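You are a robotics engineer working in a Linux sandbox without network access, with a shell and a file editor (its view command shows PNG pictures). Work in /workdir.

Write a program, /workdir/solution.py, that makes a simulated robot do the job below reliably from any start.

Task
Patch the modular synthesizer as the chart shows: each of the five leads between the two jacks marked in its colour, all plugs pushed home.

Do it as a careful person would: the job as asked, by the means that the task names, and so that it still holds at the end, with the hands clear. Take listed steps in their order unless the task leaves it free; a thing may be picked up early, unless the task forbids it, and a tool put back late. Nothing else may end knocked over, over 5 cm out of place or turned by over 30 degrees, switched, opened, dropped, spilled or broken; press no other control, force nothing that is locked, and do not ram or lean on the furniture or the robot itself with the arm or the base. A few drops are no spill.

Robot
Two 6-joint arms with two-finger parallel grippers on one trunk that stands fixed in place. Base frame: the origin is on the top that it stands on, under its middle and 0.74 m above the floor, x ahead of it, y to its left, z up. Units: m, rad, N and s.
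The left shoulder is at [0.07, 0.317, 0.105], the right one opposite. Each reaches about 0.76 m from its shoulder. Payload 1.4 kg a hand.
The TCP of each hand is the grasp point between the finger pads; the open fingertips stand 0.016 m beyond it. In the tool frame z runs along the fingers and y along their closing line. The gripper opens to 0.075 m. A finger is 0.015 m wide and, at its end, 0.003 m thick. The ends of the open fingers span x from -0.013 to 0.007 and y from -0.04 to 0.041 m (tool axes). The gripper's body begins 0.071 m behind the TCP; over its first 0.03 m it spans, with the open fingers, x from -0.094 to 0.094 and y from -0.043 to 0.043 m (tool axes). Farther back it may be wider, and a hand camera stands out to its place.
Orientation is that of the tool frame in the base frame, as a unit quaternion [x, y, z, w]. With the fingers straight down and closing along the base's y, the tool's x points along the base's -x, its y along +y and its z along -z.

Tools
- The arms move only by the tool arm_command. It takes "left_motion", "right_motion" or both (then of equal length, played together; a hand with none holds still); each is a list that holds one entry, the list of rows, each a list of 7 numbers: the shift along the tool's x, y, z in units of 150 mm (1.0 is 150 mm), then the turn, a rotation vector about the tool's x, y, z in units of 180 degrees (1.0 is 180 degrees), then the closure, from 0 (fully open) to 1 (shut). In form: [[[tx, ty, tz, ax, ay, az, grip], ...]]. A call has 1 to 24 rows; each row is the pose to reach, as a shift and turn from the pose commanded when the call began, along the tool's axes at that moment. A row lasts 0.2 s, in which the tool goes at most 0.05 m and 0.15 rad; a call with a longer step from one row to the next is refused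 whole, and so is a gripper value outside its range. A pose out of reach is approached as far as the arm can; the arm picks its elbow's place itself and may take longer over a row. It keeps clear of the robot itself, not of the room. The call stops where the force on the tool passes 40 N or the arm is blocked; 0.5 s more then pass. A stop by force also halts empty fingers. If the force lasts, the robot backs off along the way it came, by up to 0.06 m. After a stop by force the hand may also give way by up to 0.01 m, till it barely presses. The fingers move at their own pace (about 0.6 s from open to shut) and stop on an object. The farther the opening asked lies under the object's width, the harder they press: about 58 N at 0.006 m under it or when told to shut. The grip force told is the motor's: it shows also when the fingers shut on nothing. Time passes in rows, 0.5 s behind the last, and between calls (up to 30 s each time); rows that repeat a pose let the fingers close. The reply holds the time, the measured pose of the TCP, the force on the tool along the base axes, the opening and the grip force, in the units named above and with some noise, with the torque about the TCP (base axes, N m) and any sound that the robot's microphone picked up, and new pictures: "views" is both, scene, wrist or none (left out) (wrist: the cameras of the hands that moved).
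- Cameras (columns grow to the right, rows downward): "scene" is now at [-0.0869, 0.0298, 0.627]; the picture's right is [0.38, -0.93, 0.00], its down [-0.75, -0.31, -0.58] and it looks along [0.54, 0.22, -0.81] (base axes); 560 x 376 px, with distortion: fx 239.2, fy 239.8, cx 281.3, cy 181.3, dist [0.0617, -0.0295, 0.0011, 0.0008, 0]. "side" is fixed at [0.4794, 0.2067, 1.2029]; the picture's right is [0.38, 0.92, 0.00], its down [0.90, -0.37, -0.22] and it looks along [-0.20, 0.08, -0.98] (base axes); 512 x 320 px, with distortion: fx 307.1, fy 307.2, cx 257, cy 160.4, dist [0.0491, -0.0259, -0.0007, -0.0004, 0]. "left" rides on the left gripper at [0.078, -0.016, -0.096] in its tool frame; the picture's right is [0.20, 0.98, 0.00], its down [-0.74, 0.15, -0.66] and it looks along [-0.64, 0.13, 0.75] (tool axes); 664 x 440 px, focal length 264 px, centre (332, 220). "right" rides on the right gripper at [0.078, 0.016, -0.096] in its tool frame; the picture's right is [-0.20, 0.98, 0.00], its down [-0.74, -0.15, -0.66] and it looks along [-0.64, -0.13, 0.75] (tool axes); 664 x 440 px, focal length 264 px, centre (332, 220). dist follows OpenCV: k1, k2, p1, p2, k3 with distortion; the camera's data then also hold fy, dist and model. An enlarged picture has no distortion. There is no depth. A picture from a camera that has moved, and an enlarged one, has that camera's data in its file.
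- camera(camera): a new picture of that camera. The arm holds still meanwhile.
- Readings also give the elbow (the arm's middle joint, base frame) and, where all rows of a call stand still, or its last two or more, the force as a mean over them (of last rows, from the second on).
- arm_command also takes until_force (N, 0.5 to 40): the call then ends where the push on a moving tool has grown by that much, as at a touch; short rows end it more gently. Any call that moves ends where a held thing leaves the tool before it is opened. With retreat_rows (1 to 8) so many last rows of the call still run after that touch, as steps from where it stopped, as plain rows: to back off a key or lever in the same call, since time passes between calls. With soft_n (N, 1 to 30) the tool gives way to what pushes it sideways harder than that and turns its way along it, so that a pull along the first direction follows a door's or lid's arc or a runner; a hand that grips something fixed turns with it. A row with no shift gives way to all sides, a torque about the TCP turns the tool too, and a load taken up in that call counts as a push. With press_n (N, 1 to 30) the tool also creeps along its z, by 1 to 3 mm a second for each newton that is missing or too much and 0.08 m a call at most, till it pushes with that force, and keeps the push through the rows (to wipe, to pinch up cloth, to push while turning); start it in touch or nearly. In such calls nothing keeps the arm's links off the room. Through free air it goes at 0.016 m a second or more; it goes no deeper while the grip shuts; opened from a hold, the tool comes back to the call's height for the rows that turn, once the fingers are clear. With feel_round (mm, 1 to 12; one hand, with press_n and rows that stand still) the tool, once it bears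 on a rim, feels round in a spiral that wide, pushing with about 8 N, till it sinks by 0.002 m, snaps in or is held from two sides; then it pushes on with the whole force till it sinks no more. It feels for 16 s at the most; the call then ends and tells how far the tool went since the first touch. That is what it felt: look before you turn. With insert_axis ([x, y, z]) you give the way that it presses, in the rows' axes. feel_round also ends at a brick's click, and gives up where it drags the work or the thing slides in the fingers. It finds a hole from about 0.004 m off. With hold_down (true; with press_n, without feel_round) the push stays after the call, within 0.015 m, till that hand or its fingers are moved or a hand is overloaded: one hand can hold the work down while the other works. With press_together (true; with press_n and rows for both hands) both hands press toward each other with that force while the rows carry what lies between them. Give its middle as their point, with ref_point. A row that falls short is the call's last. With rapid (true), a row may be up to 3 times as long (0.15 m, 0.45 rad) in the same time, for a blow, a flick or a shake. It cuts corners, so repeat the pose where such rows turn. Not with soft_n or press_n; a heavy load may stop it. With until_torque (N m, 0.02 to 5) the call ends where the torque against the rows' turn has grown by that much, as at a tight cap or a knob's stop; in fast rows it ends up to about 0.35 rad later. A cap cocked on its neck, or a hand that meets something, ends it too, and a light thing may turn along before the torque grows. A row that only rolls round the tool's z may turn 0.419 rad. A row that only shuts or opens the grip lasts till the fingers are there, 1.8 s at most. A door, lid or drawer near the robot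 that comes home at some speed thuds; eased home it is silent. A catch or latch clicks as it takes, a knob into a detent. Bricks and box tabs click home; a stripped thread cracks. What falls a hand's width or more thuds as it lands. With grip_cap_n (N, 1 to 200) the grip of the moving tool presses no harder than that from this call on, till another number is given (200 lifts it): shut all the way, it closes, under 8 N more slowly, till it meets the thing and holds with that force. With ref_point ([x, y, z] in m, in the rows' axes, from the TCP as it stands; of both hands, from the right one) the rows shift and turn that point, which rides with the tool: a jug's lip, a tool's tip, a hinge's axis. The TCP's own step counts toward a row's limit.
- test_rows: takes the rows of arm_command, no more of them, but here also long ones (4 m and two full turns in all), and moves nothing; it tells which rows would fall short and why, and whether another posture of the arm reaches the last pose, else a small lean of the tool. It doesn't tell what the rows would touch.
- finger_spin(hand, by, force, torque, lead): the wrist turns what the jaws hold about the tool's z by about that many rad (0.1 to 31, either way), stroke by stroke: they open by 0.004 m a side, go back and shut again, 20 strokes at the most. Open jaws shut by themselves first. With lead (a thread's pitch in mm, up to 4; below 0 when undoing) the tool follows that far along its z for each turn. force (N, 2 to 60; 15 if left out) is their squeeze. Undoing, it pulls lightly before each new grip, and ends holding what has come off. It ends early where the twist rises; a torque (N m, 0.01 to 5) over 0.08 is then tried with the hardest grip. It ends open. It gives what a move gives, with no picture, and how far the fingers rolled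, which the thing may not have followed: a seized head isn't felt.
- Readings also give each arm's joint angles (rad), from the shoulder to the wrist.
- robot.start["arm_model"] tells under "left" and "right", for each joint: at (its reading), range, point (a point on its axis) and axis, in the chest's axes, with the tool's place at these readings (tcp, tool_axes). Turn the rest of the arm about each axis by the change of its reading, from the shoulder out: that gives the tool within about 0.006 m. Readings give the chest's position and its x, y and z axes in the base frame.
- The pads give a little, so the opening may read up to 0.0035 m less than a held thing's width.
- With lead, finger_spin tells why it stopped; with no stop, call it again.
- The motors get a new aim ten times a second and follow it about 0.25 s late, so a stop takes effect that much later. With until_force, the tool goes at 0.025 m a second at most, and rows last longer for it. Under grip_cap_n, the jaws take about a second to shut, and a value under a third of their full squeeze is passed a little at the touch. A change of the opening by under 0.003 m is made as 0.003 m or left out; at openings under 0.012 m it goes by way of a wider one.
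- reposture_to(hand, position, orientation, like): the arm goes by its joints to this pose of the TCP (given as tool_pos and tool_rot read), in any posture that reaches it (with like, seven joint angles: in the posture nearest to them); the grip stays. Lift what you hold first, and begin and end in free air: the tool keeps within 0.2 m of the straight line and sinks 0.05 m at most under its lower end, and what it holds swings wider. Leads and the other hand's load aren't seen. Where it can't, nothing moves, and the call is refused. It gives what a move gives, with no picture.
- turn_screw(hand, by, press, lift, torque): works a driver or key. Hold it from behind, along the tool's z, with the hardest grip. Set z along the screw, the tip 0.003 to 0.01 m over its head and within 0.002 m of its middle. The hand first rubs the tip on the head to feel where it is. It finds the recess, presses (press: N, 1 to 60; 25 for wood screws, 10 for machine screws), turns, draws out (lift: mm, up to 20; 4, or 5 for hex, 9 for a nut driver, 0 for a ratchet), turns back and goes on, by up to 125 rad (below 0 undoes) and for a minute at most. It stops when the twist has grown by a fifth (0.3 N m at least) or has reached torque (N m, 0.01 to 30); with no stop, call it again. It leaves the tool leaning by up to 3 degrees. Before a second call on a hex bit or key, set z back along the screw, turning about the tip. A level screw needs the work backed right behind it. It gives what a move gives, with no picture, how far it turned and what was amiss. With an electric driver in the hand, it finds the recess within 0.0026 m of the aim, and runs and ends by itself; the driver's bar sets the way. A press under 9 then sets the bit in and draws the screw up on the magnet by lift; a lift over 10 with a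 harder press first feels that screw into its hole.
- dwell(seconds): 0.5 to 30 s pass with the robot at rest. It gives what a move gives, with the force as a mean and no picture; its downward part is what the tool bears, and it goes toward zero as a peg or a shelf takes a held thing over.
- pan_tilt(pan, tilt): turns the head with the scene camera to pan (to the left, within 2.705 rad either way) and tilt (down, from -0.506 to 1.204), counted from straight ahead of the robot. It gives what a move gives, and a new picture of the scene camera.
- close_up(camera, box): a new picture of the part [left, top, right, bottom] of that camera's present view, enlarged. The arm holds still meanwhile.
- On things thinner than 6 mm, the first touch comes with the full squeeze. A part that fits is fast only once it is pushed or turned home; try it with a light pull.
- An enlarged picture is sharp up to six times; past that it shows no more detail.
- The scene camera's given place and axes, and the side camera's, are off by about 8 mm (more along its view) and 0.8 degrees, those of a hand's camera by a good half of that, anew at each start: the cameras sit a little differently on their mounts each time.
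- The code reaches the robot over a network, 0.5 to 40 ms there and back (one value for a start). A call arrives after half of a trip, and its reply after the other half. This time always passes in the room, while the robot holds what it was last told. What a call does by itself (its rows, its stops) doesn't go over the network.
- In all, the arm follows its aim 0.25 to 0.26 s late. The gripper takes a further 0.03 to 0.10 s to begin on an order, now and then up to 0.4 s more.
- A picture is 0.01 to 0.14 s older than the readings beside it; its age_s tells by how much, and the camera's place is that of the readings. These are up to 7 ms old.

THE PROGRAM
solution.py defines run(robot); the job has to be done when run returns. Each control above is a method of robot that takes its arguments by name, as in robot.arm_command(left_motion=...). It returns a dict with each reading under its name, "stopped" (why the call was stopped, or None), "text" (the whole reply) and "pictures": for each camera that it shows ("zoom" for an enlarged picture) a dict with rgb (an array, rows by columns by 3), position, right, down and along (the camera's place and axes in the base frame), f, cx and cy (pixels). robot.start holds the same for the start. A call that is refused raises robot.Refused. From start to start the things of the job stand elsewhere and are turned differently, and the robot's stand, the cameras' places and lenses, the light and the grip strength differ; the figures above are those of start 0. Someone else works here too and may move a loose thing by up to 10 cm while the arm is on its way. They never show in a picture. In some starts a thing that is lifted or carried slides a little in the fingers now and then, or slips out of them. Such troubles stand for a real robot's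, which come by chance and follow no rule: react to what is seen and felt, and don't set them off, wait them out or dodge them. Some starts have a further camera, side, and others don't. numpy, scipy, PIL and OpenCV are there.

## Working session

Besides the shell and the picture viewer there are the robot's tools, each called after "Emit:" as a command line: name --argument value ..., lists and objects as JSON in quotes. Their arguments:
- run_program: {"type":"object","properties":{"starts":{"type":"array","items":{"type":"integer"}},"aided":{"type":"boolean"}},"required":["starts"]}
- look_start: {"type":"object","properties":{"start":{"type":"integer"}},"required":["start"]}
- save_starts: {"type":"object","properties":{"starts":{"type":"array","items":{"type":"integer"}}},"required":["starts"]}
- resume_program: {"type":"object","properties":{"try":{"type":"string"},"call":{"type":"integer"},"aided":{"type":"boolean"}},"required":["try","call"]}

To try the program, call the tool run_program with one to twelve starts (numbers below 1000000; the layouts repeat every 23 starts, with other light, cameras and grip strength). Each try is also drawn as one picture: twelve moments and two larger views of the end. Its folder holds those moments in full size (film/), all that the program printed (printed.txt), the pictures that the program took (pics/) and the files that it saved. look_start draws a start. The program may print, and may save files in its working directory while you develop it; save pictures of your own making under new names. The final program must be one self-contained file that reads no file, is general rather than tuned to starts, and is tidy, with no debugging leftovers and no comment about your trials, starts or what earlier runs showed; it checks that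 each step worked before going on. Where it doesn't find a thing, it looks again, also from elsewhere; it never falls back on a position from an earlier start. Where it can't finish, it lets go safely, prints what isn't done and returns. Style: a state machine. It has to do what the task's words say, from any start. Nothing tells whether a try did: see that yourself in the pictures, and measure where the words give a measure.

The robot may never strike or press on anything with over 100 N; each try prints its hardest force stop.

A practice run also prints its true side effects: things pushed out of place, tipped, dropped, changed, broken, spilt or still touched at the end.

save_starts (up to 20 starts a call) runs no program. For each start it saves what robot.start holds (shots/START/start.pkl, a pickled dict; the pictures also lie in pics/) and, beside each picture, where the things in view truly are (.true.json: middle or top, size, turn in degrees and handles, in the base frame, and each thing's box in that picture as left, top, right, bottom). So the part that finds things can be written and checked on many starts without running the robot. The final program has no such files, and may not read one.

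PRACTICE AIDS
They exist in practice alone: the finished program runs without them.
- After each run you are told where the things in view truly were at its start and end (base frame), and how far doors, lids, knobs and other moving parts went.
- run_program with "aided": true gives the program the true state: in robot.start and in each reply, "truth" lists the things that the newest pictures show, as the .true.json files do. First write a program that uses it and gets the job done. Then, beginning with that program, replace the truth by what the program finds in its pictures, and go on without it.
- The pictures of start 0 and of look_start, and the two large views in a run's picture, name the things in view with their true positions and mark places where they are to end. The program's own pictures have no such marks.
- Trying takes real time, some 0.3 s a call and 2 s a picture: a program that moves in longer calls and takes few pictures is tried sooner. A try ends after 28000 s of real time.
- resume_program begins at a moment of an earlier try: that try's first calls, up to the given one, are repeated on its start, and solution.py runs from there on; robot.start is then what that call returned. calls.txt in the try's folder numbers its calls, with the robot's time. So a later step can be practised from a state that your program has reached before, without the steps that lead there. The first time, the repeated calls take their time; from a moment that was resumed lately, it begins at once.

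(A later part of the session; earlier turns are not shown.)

Emit:
run_program --starts '[150,151,152,153,154,155,156,157,158,159,160]' --aided false

```text
start 150: the program ran to its end; ended at 1397 s after 1395 calls; force stops 0; side effects: none; picture: runs/062_start150/film.png
truly, at the start (base frame, m): red patch lead middle [0.291, 0.698, 0.003]; red patch plug middle [0.293, 0.572, 0.007], turned 173.0 degrees; red patch plug middle [0.253, 0.578, 0.007], turned 174.0 degrees; yellow patch lead middle [0.228, -0.306, 0.003]; yellow patch plug middle [0.211, -0.183, 0.007], turned 1.0 degrees; yellow patch plug middle [0.251, -0.184, 0.007], turned 0.0 degrees; green patch lead middle [0.473, 0.749, 0.003]; green patch plug middle [0.437, 0.628, 0.007], turned 151.0 degrees; green patch plug middle [0.403, 0.649, 0.007], turned 150.0 degrees; blue patch lead middle [0.34, -0.226, 0.003]; blue patch plug middle [0.322, -0.103, 0.007], turned 1.0 degrees; blue patch plug middle [0.362, -0.103, 0.007], turned 1.0 degrees; purple patch lead middle [0.482, -0.226, 0.003]; purple patch plug middle [0.437, -0.109, 0.007], turned 13.0 degrees; purple patch plug middle [0.477, -0.101, 0.007], turned 13.0 degrees; modular synthesizer middle [0.243, 0.219, 0.04], turned -92.0 degrees
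truly, at the end (base frame, m): red patch lead middle [0.21, 0.331, 0.105]; red patch plug middle [0.263, 0.281, 0.074], turned 82.0 degrees; red patch plug middle [0.178, 0.346, 0.074], turned 174.0 degrees; yellow patch lead middle [0.228, 0.275, 0.096]; yellow patch plug middle [0.175, 0.284, 0.074], turned 163.0 degrees; yellow patch plug middle [0.217, 0.221, 0.074], turned -82.0 degrees; green patch lead middle [0.248, 0.176, 0.097]; green patch plug middle [0.219, 0.282, 0.074], turned 59.0 degrees; green patch plug middle [0.256, 0.095, 0.074], turned 139.0 degrees; blue patch lead middle [0.191, 0.136, 0.108]; blue patch plug middle [0.258, 0.157, 0.074], turned -101.0 degrees; blue patch plug middle [0.212, 0.096, 0.074], turned 16.0 degrees; purple patch lead middle [0.188, 0.231, 0.088]; purple patch plug middle [0.173, 0.222, 0.074], turned -165.0 degrees; purple patch plug middle [0.17, 0.16, 0.074], turned 91.0 degrees

start 151: the program ran to its end; ended at 1343 s after 1425 calls; force stops 0; side effects: none; picture: runs/062_start151/film.png
truly, at the start (base frame, m): red patch lead middle [0.214, 0.688, 0.003]; red patch plug middle [0.293, 0.591, 0.007], turned -148.0 degrees; red patch plug middle [0.259, 0.571, 0.007], turned -147.0 degrees; yellow patch lead middle [0.269, -0.306, 0.003]; yellow patch plug middle [0.231, -0.186, 0.007], turned 9.0 degrees; yellow patch plug middle [0.272, -0.181, 0.007], turned 9.0 degrees; green patch lead middle [0.463, 0.672, 0.003]; green patch plug middle [0.432, 0.551, 0.007], turned 158.0 degrees; green patch plug middle [0.395, 0.567, 0.007], turned 159.0 degrees; blue patch lead middle [0.224, -0.186, 0.003]; blue patch plug middle [0.248, -0.064, 0.007], turned -19.0 degrees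; blue patch plug middle [0.286, -0.077, 0.007], turned -17.0 degrees; purple patch lead middle [0.489, -0.137, 0.003]; purple patch plug middle [0.406, -0.043, 0.007], turned 46.0 degrees; purple patch plug middle [0.439, -0.022, 0.007], turned 32.0 degrees; modular synthesizer middle [0.252, 0.274, 0.04], turned -89.0 degrees
truly, at the end (base frame, m): red patch lead middle [0.221, 0.378, 0.191]; red patch plug middle [0.181, 0.397, 0.074], turned -62.0 degrees; red patch plug middle [0.269, 0.336, 0.074], turned 99.0 degrees; yellow patch lead middle [0.212, 0.302, 0.092]; yellow patch plug middle [0.181, 0.335, 0.074], turned 143.0 degrees; yellow patch plug middle [0.226, 0.274, 0.074], turned -75.0 degrees; green patch lead middle [0.258, 0.25, 0.11]; green patch plug middle [0.225, 0.336, 0.074], turned 76.0 degrees; green patch plug middle [0.271, 0.15, 0.074], turned 61.0 degrees; blue patch lead middle [0.211, 0.206, 0.126]; blue patch plug middle [0.271, 0.212, 0.074], turned -92.0 degrees; blue patch plug middle [0.227, 0.149, 0.074], turned 57.0 degrees; purple patch lead middle [0.223, 0.277, 0.09]; purple patch plug middle [0.182, 0.273, 0.074], turned 13.0 degrees; purple patch plug middle [0.183, 0.211, 0.074], turned -45.0 degrees

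start 152: the program ran to its end; ended at 1404 s after 1444 calls; force stops 0; side effects: none; picture: runs/062_start152/film.png
truly, at the start (base frame, m): red patch lead middle [0.245, 0.757, 0.003]; red patch plug middle [0.291, 0.641, 0.007], turned -166.0 degrees; red patch plug middle [0.252, 0.632, 0.007], turned -165.0 degrees; yellow patch lead middle [0.265, -0.272, 0.003]; yellow patch plug middle [0.24, -0.15, 0.007], turned 4.0 degrees; yellow patch plug middle [0.28, -0.149, 0.007], turned 4.0 degrees; green patch lead middle [0.464, 0.717, 0.003]; green patch plug middle [0.428, 0.598, 0.007], turned 156.0 degrees; green patch plug middle [0.392, 0.615, 0.007], turned 157.0 degrees; blue patch lead middle [0.341, -0.3, 0.003]; blue patch plug middle [0.325, -0.176, 0.007], turned 0.0 degrees; blue patch plug middle [0.365, -0.177, 0.007], turned 0.0 degrees; purple patch lead middle [0.396, -0.161, 0.003]; purple patch plug middle [0.376, -0.037, 0.007], turned -1.0 degrees; purple patch plug middle [0.416, -0.039, 0.007], turned -1.0 degrees; modular synthesizer middle [0.225, 0.279, 0.04], turned -87.0 degrees
truly, at the end (base frame, m): red patch lead middle [0.19, 0.375, 0.191]; red patch plug middle [0.149, 0.399, 0.074], turned -52.0 degrees; red patch plug middle [0.24, 0.342, 0.074], turned 102.0 degrees; yellow patch lead middle [0.171, 0.364, 0.104]; yellow patch plug middle [0.199, 0.278, 0.074], turned -67.0 degrees; yellow patch plug middle [0.152, 0.337, 0.074], turned -128.0 degrees; green patch lead middle [0.204, 0.241, 0.125]; green patch plug middle [0.196, 0.34, 0.074], turned 57.0 degrees; green patch plug middle [0.249, 0.156, 0.074], turned -47.0 degrees; blue patch lead middle [0.177, 0.201, 0.137]; blue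 patch plug middle [0.246, 0.218, 0.074], turned -87.0 degrees; blue patch plug middle [0.205, 0.153, 0.074], turned 43.0 degrees; purple patch lead middle [0.177, 0.289, 0.106]; purple patch plug middle [0.155, 0.275, 0.075], turned 158.0 degrees; purple patch plug middle [0.158, 0.213, 0.074], turned -15.0 degrees

start 153: the program ran to its end; ended at 1365 s after 1420 calls; force stops 0; side effects: none; picture: runs/062_start153/film.png
truly, at the start (base frame, m): red patch lead middle [0.327, 0.78, 0.003]; red patch plug middle [0.263, 0.672, 0.007], turned 142.0 degrees; red patch plug middle [0.232, 0.697, 0.007], turned 143.0 degrees; yellow patch lead middle [0.363, -0.154, 0.003]; yellow patch plug middle [0.356, -0.043, 0.007], turned 14.0 degrees; yellow patch plug middle [0.395, -0.033, 0.007], turned 16.0 degrees; green patch lead middle [0.377, 0.638, 0.003]; green patch plug middle [0.46, 0.544, 0.007], turned -146.0 degrees; green patch plug middle [0.426, 0.523, 0.007], turned -146.0 degrees; blue patch lead middle [0.227, -0.183, 0.003]; blue patch plug middle [0.255, -0.062, 0.007], turned -20.0 degrees; blue patch plug middle [0.292, -0.077, 0.007], turned -20.0 degrees; purple patch lead middle [0.37, -0.249, 0.003]; purple patch plug middle [0.417, -0.133, 0.007], turned -29.0 degrees; purple patch plug middle [0.451, -0.153, 0.007], turned -29.0 degrees; modular synthesizer middle [0.251, 0.273, 0.04], turned -89.0 degrees
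truly, at the end (base frame, m): red patch lead middle [0.213, 0.383, 0.104]; red patch plug middle [0.268, 0.336, 0.074], turned 86.0 degrees; red patch plug middle [0.179, 0.396, 0.074], turned -130.0 degrees; yellow patch lead middle [0.228, 0.336, 0.091]; yellow patch plug middle [0.18, 0.334, 0.074], turned 42.0 degrees; yellow patch plug middle [0.225, 0.273, 0.074], turned -68.0 degrees; green patch lead middle [0.246, 0.246, 0.109]; green patch plug middle [0.224, 0.335, 0.074], turned 79.0 degrees; green patch plug middle [0.271, 0.15, 0.074], turned 80.0 degrees; blue patch lead middle [0.291, 0.151, 0.173]; blue patch plug middle [0.227, 0.149, 0.074], turned -130.0 degrees; blue patch plug middle [0.27, 0.212, 0.074], turned 20.0 degrees; purple patch lead middle [0.184, 0.186, 0.109]; purple patch plug middle [0.181, 0.272, 0.075], turned -12.0 degrees; purple patch plug middle [0.182, 0.21, 0.074], turned 91.0 degrees

start 154: the program ran to its end; ended at 1306 s after 1346 calls; force stops 0; side effects: none; picture: runs/062_start154/film.png
truly, at the start (base frame, m): red patch lead middle [0.3, 0.744, 0.003]; red patch plug middle [0.281, 0.62, 0.007], turned 164.0 degrees; red patch plug middle [0.242, 0.633, 0.007], turned 164.0 degrees; yellow patch lead middle [0.268, -0.294, 0.005]; yellow patch plug middle [0.205, -0.187, 0.007], turned -18.0 degrees; yellow patch plug middle [0.241, -0.171, 0.007], turned -61.0 degrees; green patch lead middle [0.415, 0.652, 0.003]; green patch plug middle [0.44, 0.53, 0.007], turned -176.0 degrees; green patch plug middle [0.4, 0.528, 0.007], turned -175.0 degrees; blue patch lead middle [0.267, -0.241, 0.004]; blue patch plug middle [0.314, -0.126, 0.007], turned -31.0 degrees; blue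 patch plug middle [0.349, -0.147, 0.007], turned -30.0 degrees; purple patch lead middle [0.432, -0.196, 0.003]; purple patch plug middle [0.402, -0.074, 0.007], turned 6.0 degrees; purple patch plug middle [0.442, -0.071, 0.007], turned 6.0 degrees; modular synthesizer middle [0.242, 0.269, 0.04], turned -90.0 degrees
truly, at the end (base frame, m): red patch lead middle [0.208, 0.378, 0.105]; red patch plug middle [0.26, 0.331, 0.074], turned 95.0 degrees; red patch plug middle [0.172, 0.394, 0.074], turned -136.0 degrees; yellow patch lead middle [0.204, 0.332, 0.102]; yellow patch plug middle [0.172, 0.332, 0.074], turned -166.0 degrees; yellow patch plug middle [0.216, 0.27, 0.074], turned -67.0 degrees; green patch lead middle [0.199, 0.227, 0.133]; green patch plug middle [0.216, 0.331, 0.074], turned 60.0 degrees; green patch plug middle [0.26, 0.146, 0.074], turned -65.0 degrees; blue patch lead middle [0.249, 0.152, 0.115]; blue patch plug middle [0.215, 0.146, 0.074], turned 32.0 degrees; blue patch plug middle [0.26, 0.207, 0.074], turned 52.0 degrees; purple patch lead middle [0.187, 0.281, 0.129]; purple patch plug middle [0.172, 0.27, 0.075], turned -49.0 degrees; purple patch plug middle [0.172, 0.208, 0.074], turned -114.0 degrees

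start 155: the program ran to its end; ended at 1325 s after 1379 calls; force stops 0; side effects: none; picture: runs/062_start155/film.png
truly, at the start (base frame, m): red patch lead middle [0.308, 0.838, 0.004]; red patch plug middle [0.286, 0.714, 0.007], turned -13.0 degrees; red patch plug middle [0.248, 0.729, 0.007], turned -19.0 degrees; yellow patch lead middle [0.283, -0.188, 0.003]; yellow patch plug middle [0.238, -0.071, 0.007], turned 14.0 degrees; yellow patch plug middle [0.277, -0.063, 0.007], turned 13.0 degrees; green patch lead middle [0.375, 0.83, 0.01]; green patch plug middle [0.428, 0.722, 0.007], turned -150.0 degrees; green patch plug middle [0.386, 0.706, 0.007], turned -178.0 degrees; blue patch lead middle [0.413, -0.103, 0.003]; blue patch plug middle [0.377, 0.005, 0.007], turned 27.0 degrees; blue patch plug middle [0.413, 0.023, 0.007], turned 27.0 degrees; purple patch lead middle [0.486, -0.211, 0.003]; purple patch plug middle [0.429, -0.1, 0.007], turned 107.0 degrees; purple patch plug middle [0.467, -0.087, 0.007], turned 20.0 degrees; modular synthesizer middle [0.233, 0.325, 0.04], turned -95.0 degrees
truly, at the end (base frame, m): red patch lead middle [0.198, 0.373, 0.113]; red patch plug middle [0.175, 0.455, 0.074], turned -82.0 degrees; red patch plug middle [0.257, 0.385, 0.074], turned 102.0 degrees; yellow patch lead middle [0.208, 0.406, 0.107]; yellow patch plug middle [0.208, 0.327, 0.074], turned -71.0 degrees; yellow patch plug middle [0.169, 0.393, 0.074], turned -177.0 degrees; green patch lead middle [0.217, 0.279, 0.126]; green patch plug middle [0.213, 0.389, 0.074], turned -103.0 degrees; green patch plug middle [0.24, 0.2, 0.074], turned 64.0 degrees; blue patch lead middle [0.25, 0.183, 0.101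]; blue patch plug middle [0.196, 0.204, 0.074], turned 111.0 degrees; blue patch plug middle [0.246, 0.261, 0.074], turned -21.0 degrees; purple patch lead middle [0.167, 0.34, 0.103]; purple patch plug middle [0.164, 0.331, 0.074], turned -123.0 degrees; purple patch plug middle [0.158, 0.27, 0.074], turned 20.0 degrees

start 156: the program ran to its end; ended at 1336 s after 1384 calls; force stops 0; side effects: none; picture: runs/062_start156/film.png
truly, at the start (base frame, m): red patch lead middle [0.323, 0.813, 0.003]; red patch plug middle [0.295, 0.691, 0.007], turned 160.0 degrees; red patch plug middle [0.258, 0.706, 0.007], turned 160.0 degrees; yellow patch lead middle [0.28, -0.253, 0.003]; yellow patch plug middle [0.265, -0.129, 0.007], turned -1.0 degrees; yellow patch plug middle [0.305, -0.131, 0.007], turned 74.0 degrees; green patch lead middle [0.417, 0.816, 0.003]; green patch plug middle [0.395, 0.693, 0.007], turned 163.0 degrees; green patch plug middle [0.358, 0.706, 0.007], turned 163.0 degrees; blue patch lead middle [0.324, -0.151, 0.003]; blue patch plug middle [0.332, -0.027, 0.007], turned -23.0 degrees; blue patch plug middle [0.365, -0.049, 0.007], turned -34.0 degrees; purple patch lead middle [0.444, -0.219, 0.003]; purple patch plug middle [0.417, -0.097, 0.007], turned 5.0 degrees; purple patch plug middle [0.457, -0.095, 0.007], turned 5.0 degrees; maple block middle [0.66, 0.01, 0.135], turned 90.0 degrees
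truly, at the end (base frame, m): red patch lead middle [0.206, 0.388, 0.109]; red patch plug middle [0.258, 0.335, 0.074], turned 91.0 degrees; red patch plug middle [0.173, 0.401, 0.074], turned -131.0 degrees; yellow patch lead middle [0.195, 0.357, 0.112]; yellow patch plug middle [0.212, 0.275, 0.074], turned -88.0 degrees; yellow patch plug middle [0.171, 0.339, 0.074], turned 146.0 degrees; green patch lead middle [0.252, 0.244, 0.098]; green patch plug middle [0.215, 0.337, 0.074], turned 66.0 degrees; green patch plug middle [0.251, 0.149, 0.074], turned -35.0 degrees; blue patch lead middle [0.185, 0.205, 0.125]; blue patch plug middle [0.253, 0.211, 0.074], turned -107.0 degrees; blue patch plug middle [0.206, 0.151, 0.074], turned 97.0 degrees; purple patch lead middle [0.152, 0.225, 0.136]; purple patch plug middle [0.168, 0.277, 0.074], turned 82.0 degrees; purple patch plug middle [0.165, 0.215, 0.074], turned -123.0 degrees

start 157: the program ran to its end; ended at 1125 s after 1142 calls; force stops 0; side effects: none; picture: runs/062_start157/film.png
truly, at the start (base frame, m): red patch lead middle [0.21, 0.662, 0.003]; red patch plug middle [0.278, 0.557, 0.007], turned -154.0 degrees; red patch plug middle [0.242, 0.54, 0.007], turned -153.0 degrees; yellow patch lead middle [0.277, -0.288, 0.004]; yellow patch plug middle [0.245, -0.167, 0.007], turned 7.0 degrees; yellow patch plug middle [0.286, -0.163, 0.007], turned -85.0 degrees; green patch lead middle [0.432, 0.645, 0.003]; green patch plug middle [0.421, 0.521, 0.007], turned 167.0 degrees; green patch plug middle [0.382, 0.531, 0.007], turned 168.0 degrees; blue patch lead middle [0.306, -0.261, 0.005]; blue patch plug middle [0.336, -0.132, 0.007], turned -15.0 degrees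; blue patch plug middle [0.377, -0.167, 0.007], turned -22.0 degrees; purple patch lead middle [0.487, -0.316, 0.003]; purple patch plug middle [0.437, -0.202, 0.007], turned 17.0 degrees; purple patch plug middle [0.476, -0.192, 0.007], turned 16.0 degrees; modular synthesizer middle [0.233, 0.207, 0.04], turned -86.0 degrees
truly, at the end (base frame, m): red patch lead middle [0.184, 0.276, 0.18]; red patch plug middle [0.154, 0.326, 0.074], turned -110.0 degrees; red patch plug middle [0.247, 0.27, 0.074], turned 88.0 degrees; yellow patch lead middle [0.154, 0.22, 0.093]; yellow patch plug middle [0.159, 0.264, 0.074], turned -149.0 degrees; yellow patch plug middle [0.207, 0.205, 0.074], turned -64.0 degrees; green patch lead middle [0.206, 0.172, 0.134]; green patch plug middle [0.203, 0.267, 0.074], turned 42.0 degrees; green patch plug middle [0.26, 0.085, 0.074], turned 44.0 degrees; blue patch lead middle [0.267, 0.085, 0.176]; blue patch plug middle [0.216, 0.082, 0.074], turned -158.0 degrees; blue patch plug middle [0.256, 0.147, 0.074], turned -137.0 degrees; purple patch lead middle [0.222, 0.174, 0.114]; purple patch plug middle [0.164, 0.202, 0.074], turned -158.0 degrees; purple patch plug middle [0.168, 0.14, 0.074], turned -54.0 degrees

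start 158: the program ran to its end; ended at 1264 s after 1302 calls; force stops 0; side effects: none; picture: runs/062_start158/film.png
truly, at the start (base frame, m): red patch lead middle [0.27, 0.766, 0.003]; red patch plug middle [0.282, 0.641, 0.007], turned 178.0 degrees; red patch plug middle [0.242, 0.643, 0.007], turned 179.0 degrees; yellow patch lead middle [0.309, -0.251, 0.004]; yellow patch plug middle [0.25, -0.14, 0.007], turned 22.0 degrees; yellow patch plug middle [0.279, -0.131, 0.007], turned 15.0 degrees; green patch lead middle [0.457, 0.687, 0.003]; green patch plug middle [0.453, 0.562, 0.007], turned 171.0 degrees; green patch plug middle [0.414, 0.569, 0.007], turned 171.0 degrees; blue patch lead middle [0.35, -0.258, 0.004]; blue patch plug middle [0.347, -0.137, 0.007], turned 1.0 degrees; blue patch plug middle [0.386, -0.136, 0.007], turned 162.0 degrees; purple patch lead middle [0.486, -0.146, 0.003]; purple patch plug middle [0.432, -0.033, 0.007], turned 18.0 degrees; purple patch plug middle [0.471, -0.022, 0.007], turned 18.0 degrees; modular synthesizer middle [0.229, 0.221, 0.04], turned -86.0 degrees
truly, at the end (base frame, m): red patch lead middle [0.182, 0.321, 0.089]; red patch plug middle [0.243, 0.284, 0.074], turned 93.0 degrees; red patch plug middle [0.151, 0.34, 0.074], turned 174.0 degrees; yellow patch lead middle [0.167, 0.226, 0.099]; yellow patch plug middle [0.155, 0.278, 0.074], turned -167.0 degrees; yellow patch plug middle [0.203, 0.219, 0.074], turned -81.0 degrees; green patch lead middle [0.239, 0.183, 0.114]; green patch plug middle [0.255, 0.098, 0.074], turned -97.0 degrees; green patch plug middle [0.199, 0.281, 0.074], turned -100.0 degrees; blue patch lead middle [0.252, 0.121, 0.187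]; blue patch plug middle [0.211, 0.096, 0.074], turned -146.0 degrees; blue patch plug middle [0.251, 0.16, 0.074], turned -140.0 degrees; purple patch lead middle [0.214, 0.195, 0.108]; purple patch plug middle [0.163, 0.155, 0.074], turned -52.0 degrees; purple patch plug middle [0.159, 0.216, 0.074], turned -41.0 degrees

start 159: the program ran to its end; ended at 1213 s after 1243 calls; force stops 1, the hardest at 40 N; side effects: none; picture: runs/062_start159/film.png
truly, at the start (base frame, m): red patch lead middle [0.222, 0.755, 0.003]; red patch plug middle [0.281, 0.645, 0.007], turned -159.0 degrees; red patch plug middle [0.244, 0.632, 0.007], turned -158.0 degrees; yellow patch lead middle [0.239, -0.307, 0.004]; yellow patch plug middle [0.215, -0.183, 0.007], turned 5.0 degrees; yellow patch plug middle [0.255, -0.183, 0.007], turned -87.0 degrees; green patch lead middle [0.394, 0.766, 0.003]; green patch plug middle [0.412, 0.642, 0.007], turned -179.0 degrees; green patch plug middle [0.372, 0.643, 0.007], turned -179.0 degrees; blue patch lead middle [0.261, -0.188, 0.003]; blue patch plug middle [0.258, -0.064, 0.007], turned -6.0 degrees; blue patch plug middle [0.297, -0.069, 0.007], turned -2.0 degrees; purple patch lead middle [0.397, -0.197, 0.003]; purple patch plug middle [0.377, -0.074, 0.007], turned 2.0 degrees; purple patch plug middle [0.417, -0.074, 0.007], turned 2.0 degrees; maple block middle [0.66, -0.04, 0.135], turned 90.0 degrees
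truly, at the end (base frame, m): red patch lead middle [0.2, 0.355, 0.176]; red patch plug middle [0.16, 0.403, 0.074], turned -47.0 degrees; red patch plug middle [0.249, 0.342, 0.074], turned 97.0 degrees; yellow patch lead middle [0.204, 0.34, 0.102]; yellow patch plug middle [0.161, 0.341, 0.074], turned -159.0 degrees; yellow patch plug middle [0.205, 0.279, 0.074], turned -72.0 degrees; green patch lead middle [0.213, 0.244, 0.143]; green patch plug middle [0.205, 0.341, 0.074], turned 63.0 degrees; green patch plug middle [0.251, 0.156, 0.074], turned -31.0 degrees; blue patch lead middle [0.184, 0.194, 0.108]; blue patch plug middle [0.25, 0.218, 0.074], turned -90.0 degrees; blue patch plug middle [0.207, 0.155, 0.074], turned 52.0 degrees; purple patch lead middle [0.183, 0.293, 0.105]; purple patch plug middle [0.161, 0.279, 0.074], turned 154.0 degrees; purple patch plug middle [0.162, 0.217, 0.074], turned -17.0 degrees

start 160: the program ran to its end; ended at 1161 s after 1130 calls; force stops 0; side effects: none; picture: runs/062_start160/film.png
truly, at the start (base frame, m): red patch lead middle [0.234, 0.796, 0.003]; red patch plug middle [0.294, 0.685, 0.007], turned -159.0 degrees; red patch plug middle [0.256, 0.672, 0.007], turned -159.0 degrees; yellow patch lead middle [0.301, -0.231, 0.003]; yellow patch plug middle [0.248, -0.117, 0.007], turned 17.0 degrees; yellow patch plug middle [0.287, -0.107, 0.007], turned 17.0 degrees; green patch lead middle [0.372, 0.692, 0.003]; green patch plug middle [0.36, 0.568, 0.007], turned 167.0 degrees; green patch plug middle [0.321, 0.578, 0.007], turned 167.0 degrees; blue patch lead middle [0.374, -0.292, 0.003]; blue patch plug middle [0.333, -0.174, 0.007], turned 12.0 degrees; blue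 patch plug middle [0.373, -0.168, 0.007], turned 12.0 degrees; purple patch lead middle [0.412, -0.148, 0.003]; purple patch plug middle [0.38, -0.028, 0.007], turned 8.0 degrees; purple patch plug middle [0.419, -0.024, 0.007], turned 7.0 degrees; modular synthesizer middle [0.247, 0.206, 0.04], turned -91.0 degrees
truly, at the end (base frame, m): red patch lead middle [0.216, 0.303, 0.19]; red patch plug middle [0.18, 0.332, 0.074], turned -94.0 degrees; red patch plug middle [0.266, 0.268, 0.074], turned 91.0 degrees; yellow patch lead middle [0.234, 0.28, 0.105]; yellow patch plug middle [0.221, 0.207, 0.074], turned -84.0 degrees; yellow patch plug middle [0.178, 0.27, 0.074], turned 112.0 degrees; green patch lead middle [0.275, 0.198, 0.103]; green patch plug middle [0.262, 0.082, 0.074], turned 146.0 degrees; green patch plug middle [0.222, 0.269, 0.074], turned 71.0 degrees; blue patch lead middle [0.235, 0.093, 0.101]; blue patch plug middle [0.218, 0.083, 0.074], turned 136.0 degrees; blue patch plug middle [0.263, 0.144, 0.074], turned -91.0 degrees; purple patch lead middle [0.228, 0.205, 0.112]; purple patch plug middle [0.177, 0.208, 0.074], turned -109.0 degrees; purple patch plug middle [0.175, 0.146, 0.074], turned -35.0 degrees
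```

```bash
cd /workdir && cmp solution.py runs/062_start160/solution.py && cat src/*.py | cmp - solution.py && echo "solution.py = clean build that ran" ; for d in runs/062_*; do echo "$d printed: [$(cat $d/printed.txt | tr '\n' ' ' | cut -c1-200)]"; done
python3 - <<'EOF'
import numpy as np
E={
150:((.243,.219,-92),dict(red=[(.263,.281),(.178,.346)],yellow=[(.175,.284),(.217,.221)],green=[(.219,.282),(.256,.095)],blue=[(.258,.157),(.212,.096)],purple=[(.173,.222),(.17,.16)])),
151:((.252,.274,-89),dict(red=[(.181,.397),(.269,.336)],yellow=[(.181,.335),(.226,.274)],green=[(.225,.336),(.271,.15)],blue=[(.271,.212),(.227,.149)],purple=[(.182,.273),(.183,.211)])),
152:((.225,.279,-87),dict(red=[(.149,.399),(.24,.342)],yellow=[(.199,.278),(.152,.337)],green=[(.196,.34),(.249,.156)],blue=[(.246,.218),(.205,.153)],purple=[(.155,.275),(.158,.213)])),
153:((.251,.273,-89),dict(red=[(.268,.336),(.179,.396)],yellow=[(.18,.334),(.225,.273)],green=[(.224,.335),(.271,.15)],blue=[(.227,.149),(.27,.212)],purple=[(.181,.272),(.182,.21)])),
154:((.242,.269,-90),dict(red=[(.26,.331),(.172,.394)],yellow=[(.172,.332),(.216,.27)],green=[(.216,.331),(.26,.146)],blue=[(.215,.146),(.26,.207)],purple=[(.172,.27),(.172,.208)])),
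155:((.233,.325,-95),dict(red=[(.175,.455),(.257,.385)],yellow=[(.208,.327),(.169,.393)],green=[(.213,.389),(.24,.2)],blue=[(.196,.204),(.246,.261)],purple=[(.164,.331),(.158,.27)])),
156:(None,dict(red=[(.258,.335),(.173,.401)],yellow=[(.212,.275),(.171,.339)],green=[(.215,.337),(.251,.149)],blue=[(.253,.211),(.206,.151)],purple=[(.168,.277),(.165,.215)])),
157:((.233,.207,-86),dict(red=[(.154,.326),(.247,.27)],yellow=[(.159,.264),(.207,.205)],green=[(.203,.267),(.26,.085)],blue=[(.216,.082),(.256,.147)],purple=[(.164,.202),(.168,.14)])),
158:((.229,.221,-86),dict(red=[(.243,.284),(.151,.34)],yellow=[(.155,.278),(.203,.219)],green=[(.255,.098),(.199,.281)],blue=[(.211,.096),(.251,.16)],purple=[(.163,.155),(.159,.216)])),
159:(None,dict(red=[(.16,.403),(.249,.342)],yellow=[(.161,.341),(.205,.279)],green=[(.205,.341),(.251,.156)],blue=[(.25,.218),(.207,.155)],purple=[(.161,.279),(.162,.217)])),
160:((.247,.206,-91),dict(red=[(.18,.332),(.266,.268)],yellow=[(.221,.207),(.178,.27)],green=[(.262,.082),(.222,.269)],blue=[(.218,.083),(.263,.144)],purple=[(.177,.208),(.175,.146)]))}
C=dict(red=[(0,2),(1,0)],yellow=[(1,2),(2,1)],green=[(4,0),(1,1)],blue=[(4,1),(3,0)],purple=[(3,2),(2,2)])
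import itertools
for s,(syn,P) in E.items():
    best=None
    for flips in itertools.product((1,-1),repeat=5):
        A=np.array([((1-r)*.044,(2-c)*.062) for k,f in zip(C,flips) for c,r in C[k][::f]]); B=np.array([p for k in C for p in P[k]])
        a,b=A-A.mean(0),B-B.mean(0); t=np.arctan2((a[:,0]*b[:,1]-a[:,1]*b[:,0]).sum(),(a*b).sum())
        R=np.array([[np.cos(t),-np.sin(t)],[np.sin(t),np.cos(t)]]); e=np.linalg.norm(a@R.T-b,axis=1).max()
        if best is None or e<best[0]: best=(e,np.degrees(t)-90,B.mean(0)+R@(np.array([.027,0])-A.mean(0)))
    print(s,'worst plug off chart pattern %.1f mm'%(best[0]*1e3),'yaw %.1f'%best[1],'' if syn is None else 'synth shift %.1f mm, turn %.1f'%(np.linalg.norm(best[2]-syn[:2])*1e3,best[1]-syn[2]))
EOF
ls runs/062_start159/film
```

```text
solution.py = clean build that ran
runs/062_start150 printed: []
runs/062_start151 printed: []
runs/062_start152 printed: []
runs/062_start153 printed: []
runs/062_start154 printed: []
runs/062_start155 printed: []
runs/062_start156 printed: []
runs/062_start157 printed: []
runs/062_start158 printed: []
runs/062_start159 printed: []
runs/062_start160 printed: []
150 worst plug off chart pattern 0.6 mm yaw -92.2 synth shift 0.8 mm, turn -0.2
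151 worst plug off chart pattern 0.6 mm yaw -89.4 synth shift 0.9 mm, turn -0.4
152 worst plug off chart pattern 0.7 mm yaw -87.1 synth shift 1.0 mm, turn -0.1
153 worst plug off chart pattern 0.3 mm yaw -89.0 synth shift 1.1 mm, turn -0.0
154 worst plug off chart pattern 0.7 mm yaw -90.2 synth shift 1.1 mm, turn -0.2
155 worst plug off chart pattern 0.6 mm yaw -95.2 synth shift 1.4 mm, turn -0.2
156 worst plug off chart pattern 0.6 mm yaw -92.5 
157 worst plug off chart pattern 0.6 mm yaw -85.8 synth shift 1.3 mm, turn 0.2
158 worst plug off chart pattern 0.6 mm yaw -86.3 synth shift 0.9 mm, turn -0.3
159 worst plug off chart pattern 0.6 mm yaw -89.4 
160 worst plug off chart pattern 0.3 mm yaw -91.3 synth shift 0.8 mm, turn -0.3
00_0s.png
01_47s.png
02_79s.png
03_130s.png
04_193s.png
05_302s.png
06_414s.png
07_600s.png
08_701s.png
09_862s.png
10_1008s.png
11_1213s.png
```

View /workdir/runs/062_start159/film.png

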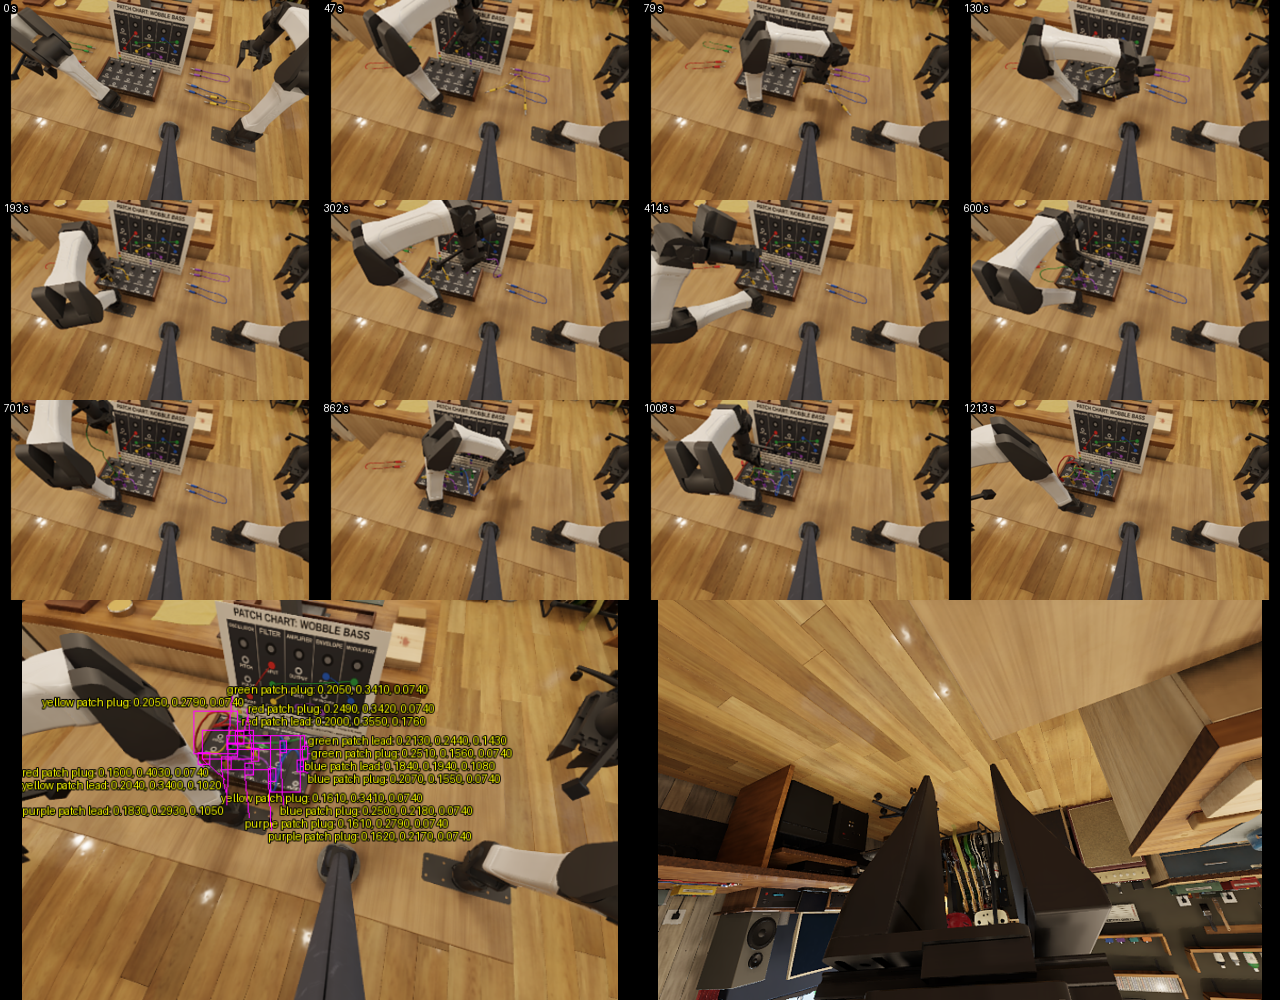

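```bash
cd /workdir; cat runs/062_*/calls.txt | sed 's/^[0-9]* [0-9.]* s //' | cut -c1-120 | sort | uniq -c | sort -rn | head -20; ls runs/062_start152; ls runs/062_start152/pics | tail -24; grep -n "snapped" solution.py; sed -n '/    def press/,/    def withdraw/p' solution.py | head -90
```

```text
  12365 arm_command
   1181 close_up
    893 camera
    132 test_rows
     31 reposture_to
      8 pan_tilt
calls.txt
film
film.png
pics
printed.txt
solution.py
902_left.json
902_left.png
904_left.json
904_left.png
906_left.json
906_left.png
908_left.json
908_left.png
910_left.json
910_left.png
914_left.json
914_left.png
916_left.json
916_left.png
929_left.json
929_left.png
935_zoom.json
935_zoom.png
955_zoom.json
955_zoom.png
957_zoom.json
957_zoom.png
998_zoom.json
998_zoom.png
900:    `aim` is the commanded tool pose and `pose` the measured one; `snapped` is set when a plug is heard to snap home.
908:        self.aim, self.jaws, self.snapped = self.pose, FULL_OPENING, False
949:            self.snapped |= "snap" in text
2283:        arm, arm.snapped = self.left, False
2332:        self.arm, self.pinch_at, self.panel, self.depth, arm.snapped = arm, PINCH_AT, room.panel, ENTRY_DEPTH, False
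2357:        if arm.snapped and not (self.sighted and plug.rise > 2 * HOME_RISE) \
2410:        arm, arm.snapped = self.left, False
2415:                before, done = sunk, arm.snapped
2420:                force = max(force, 18.0) if arm.snapped else force + min(5.0 * (sunk - before < 0.003), spare / 2 + 0.5)
    def press(self):
        """Push straight down the jack, harder and harder, till the plug snaps home."""
        arm, arm.snapped = self.left, False
        rest, sunk, force = arm.aim, 0.0, ENTRY_FORCE
        self.presses[self.jack] += 1
        with suppress(Hitch):
            for _ in range(16):
                before, done = sunk, arm.snapped
                sunk = self.push(rest, sunk + 0.002, force)
                spare = MOST_FORCE - max(force, arm.force)
                if done or spare < 1.5 and sunk - before < 0.001 or self.depth + sunk > SHAFT_LENGTH + 0.008:
                    break
                force = max(force, 18.0) if arm.snapped else force + min(5.0 * (sunk - before < 0.003), spare / 2 + 0.5)
            sunk = self.push(rest, sunk, 2.0)
        self.depth = min(self.depth + sunk, SHAFT_LENGTH)
        return self.check

    def withdraw(self):
```

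```bash
cd /workdir && sed -n 2345,2375p solution.py; grep -n "SHAFT_LENGTH\b.*=\|BARREL_MIDDLE.*=\|^PANEL_Z\|PANEL_Z.* = " solution.py | head -4; python3 - <<'EOF'
import glob,cv2,numpy as np
ims=[]
for s in range(150,161):
    d='runs/062_start%d'%s
    last=[l.split() for l in open(d+'/calls.txt') if 'close_up' in l]
    fs=sorted(glob.glob(d+'/pics/*_zoom.png'),key=lambda f:int(f.split('/')[-1].split('_')[0]))
    print(s,[f.split('/')[-1] for f in fs[-4:]])
    if s in (152,153,154,155):
        im=cv2.imread(fs[-2]); im=cv2.resize(im,(720,int(720*im.shape[0]/im.shape[1])))
        pad=np.zeros((720,720,3),np.uint8); pad[:min(720,im.shape[0])]=im[:720]
        cv2.putText(pad,str(s),(8,28),0,1,(255,255,255),2); ims.append(pad)
cv2.imwrite('v/end062.png',np.vstack([np.hstack(ims[:2]),np.hstack(ims[2:])]))
EOF
```

```text
        self.held = hold
        return self.check

    def check(self):
        """Open the fingers, so that the plug stands free in its jack, and see whether it is home."""
        arm = self.left
        arm.set_jaws(REGRIP_OPENING + 0.002)
        view, seen = self.measure_panel()
        plug = standing_plug(view, self.colour, self.panel, self.jack)
        self.sighted = seen and plug.score > 0.4
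        if self.sighted:
            self.depth = min(SHAFT_LENGTH - plug.rise, SHAFT_LENGTH)
        if arm.snapped and not (self.sighted and plug.rise > 2 * HOME_RISE) \
                or self.sighted and plug.rise < HOME_RISE and self.presses[self.jack] > 1 and self.tries["press the plug home"]:
            return self.withdraw
        if self.tries["press the plug home"] and self.depth > SHAFT_LENGTH - 0.008 \
                and self.choose_cord(caught_cords(view, self.panel, self.jack)):
            return self.free_cord
        return self.regrip

    def free_cord(self):
        """Draw out the cord that is caught under the standing plug's barrel and keeps it from going home."""
        arm, self.held = self.left, None
        self.hitches[self.colour] += 1
        self.proceed(arm, plumb_line(arm, (0.02, 0.04)))
        self.take_cord()
        if self.holding():
            rest, drawn = arm.pose.shifted(0.002 * UP), 0.0
            for force in np.arange(2.0, CORD_FORCE + 1, 2.0):
                drawn = max(arm.bear(rest, PINCH, self.outwards, drawn, force), 0.0)
                if drawn > 0.015:
142:PANEL_Z, RING_RADIUS = 0.066, 0.008
212:SHAFT_LENGTH, BARREL_MIDDLE, BARREL_RADIUS, PLUG_LENGTH = 0.030, 0.0475, 0.007, 0.075
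150 ['1328_zoom.png', '1332_zoom.png', '1349_zoom.png', '1397_zoom.png']
151 ['1357_zoom.png', '1361_zoom.png', '1382_zoom.png', '1429_zoom.png']
152 ['1371_zoom.png', '1375_zoom.png', '1394_zoom.png', '1442_zoom.png']
153 ['1294_zoom.png', '1298_zoom.png', '1316_zoom.png', '1423_zoom.png']
154 ['1284_zoom.png', '1288_zoom.png', '1307_zoom.png', '1354_zoom.png']
155 ['1312_zoom.png', '1317_zoom.png', '1334_zoom.png', '1379_zoom.png']
156 ['1203_zoom.png', '1224_zoom.png', '1271_zoom.png', '1389_zoom.png']
157 ['1081_zoom.png', '1085_zoom.png', '1102_zoom.png', '1152_zoom.png']
158 ['1166_zoom.png', '1170_zoom.png', '1189_zoom.png', '1303_zoom.png']
159 ['1177_zoom.png', '1181_zoom.png', '1201_zoom.png', '1251_zoom.png']
160 ['1075_zoom.png', '1079_zoom.png', '1097_zoom.png', '1137_zoom.png']
```

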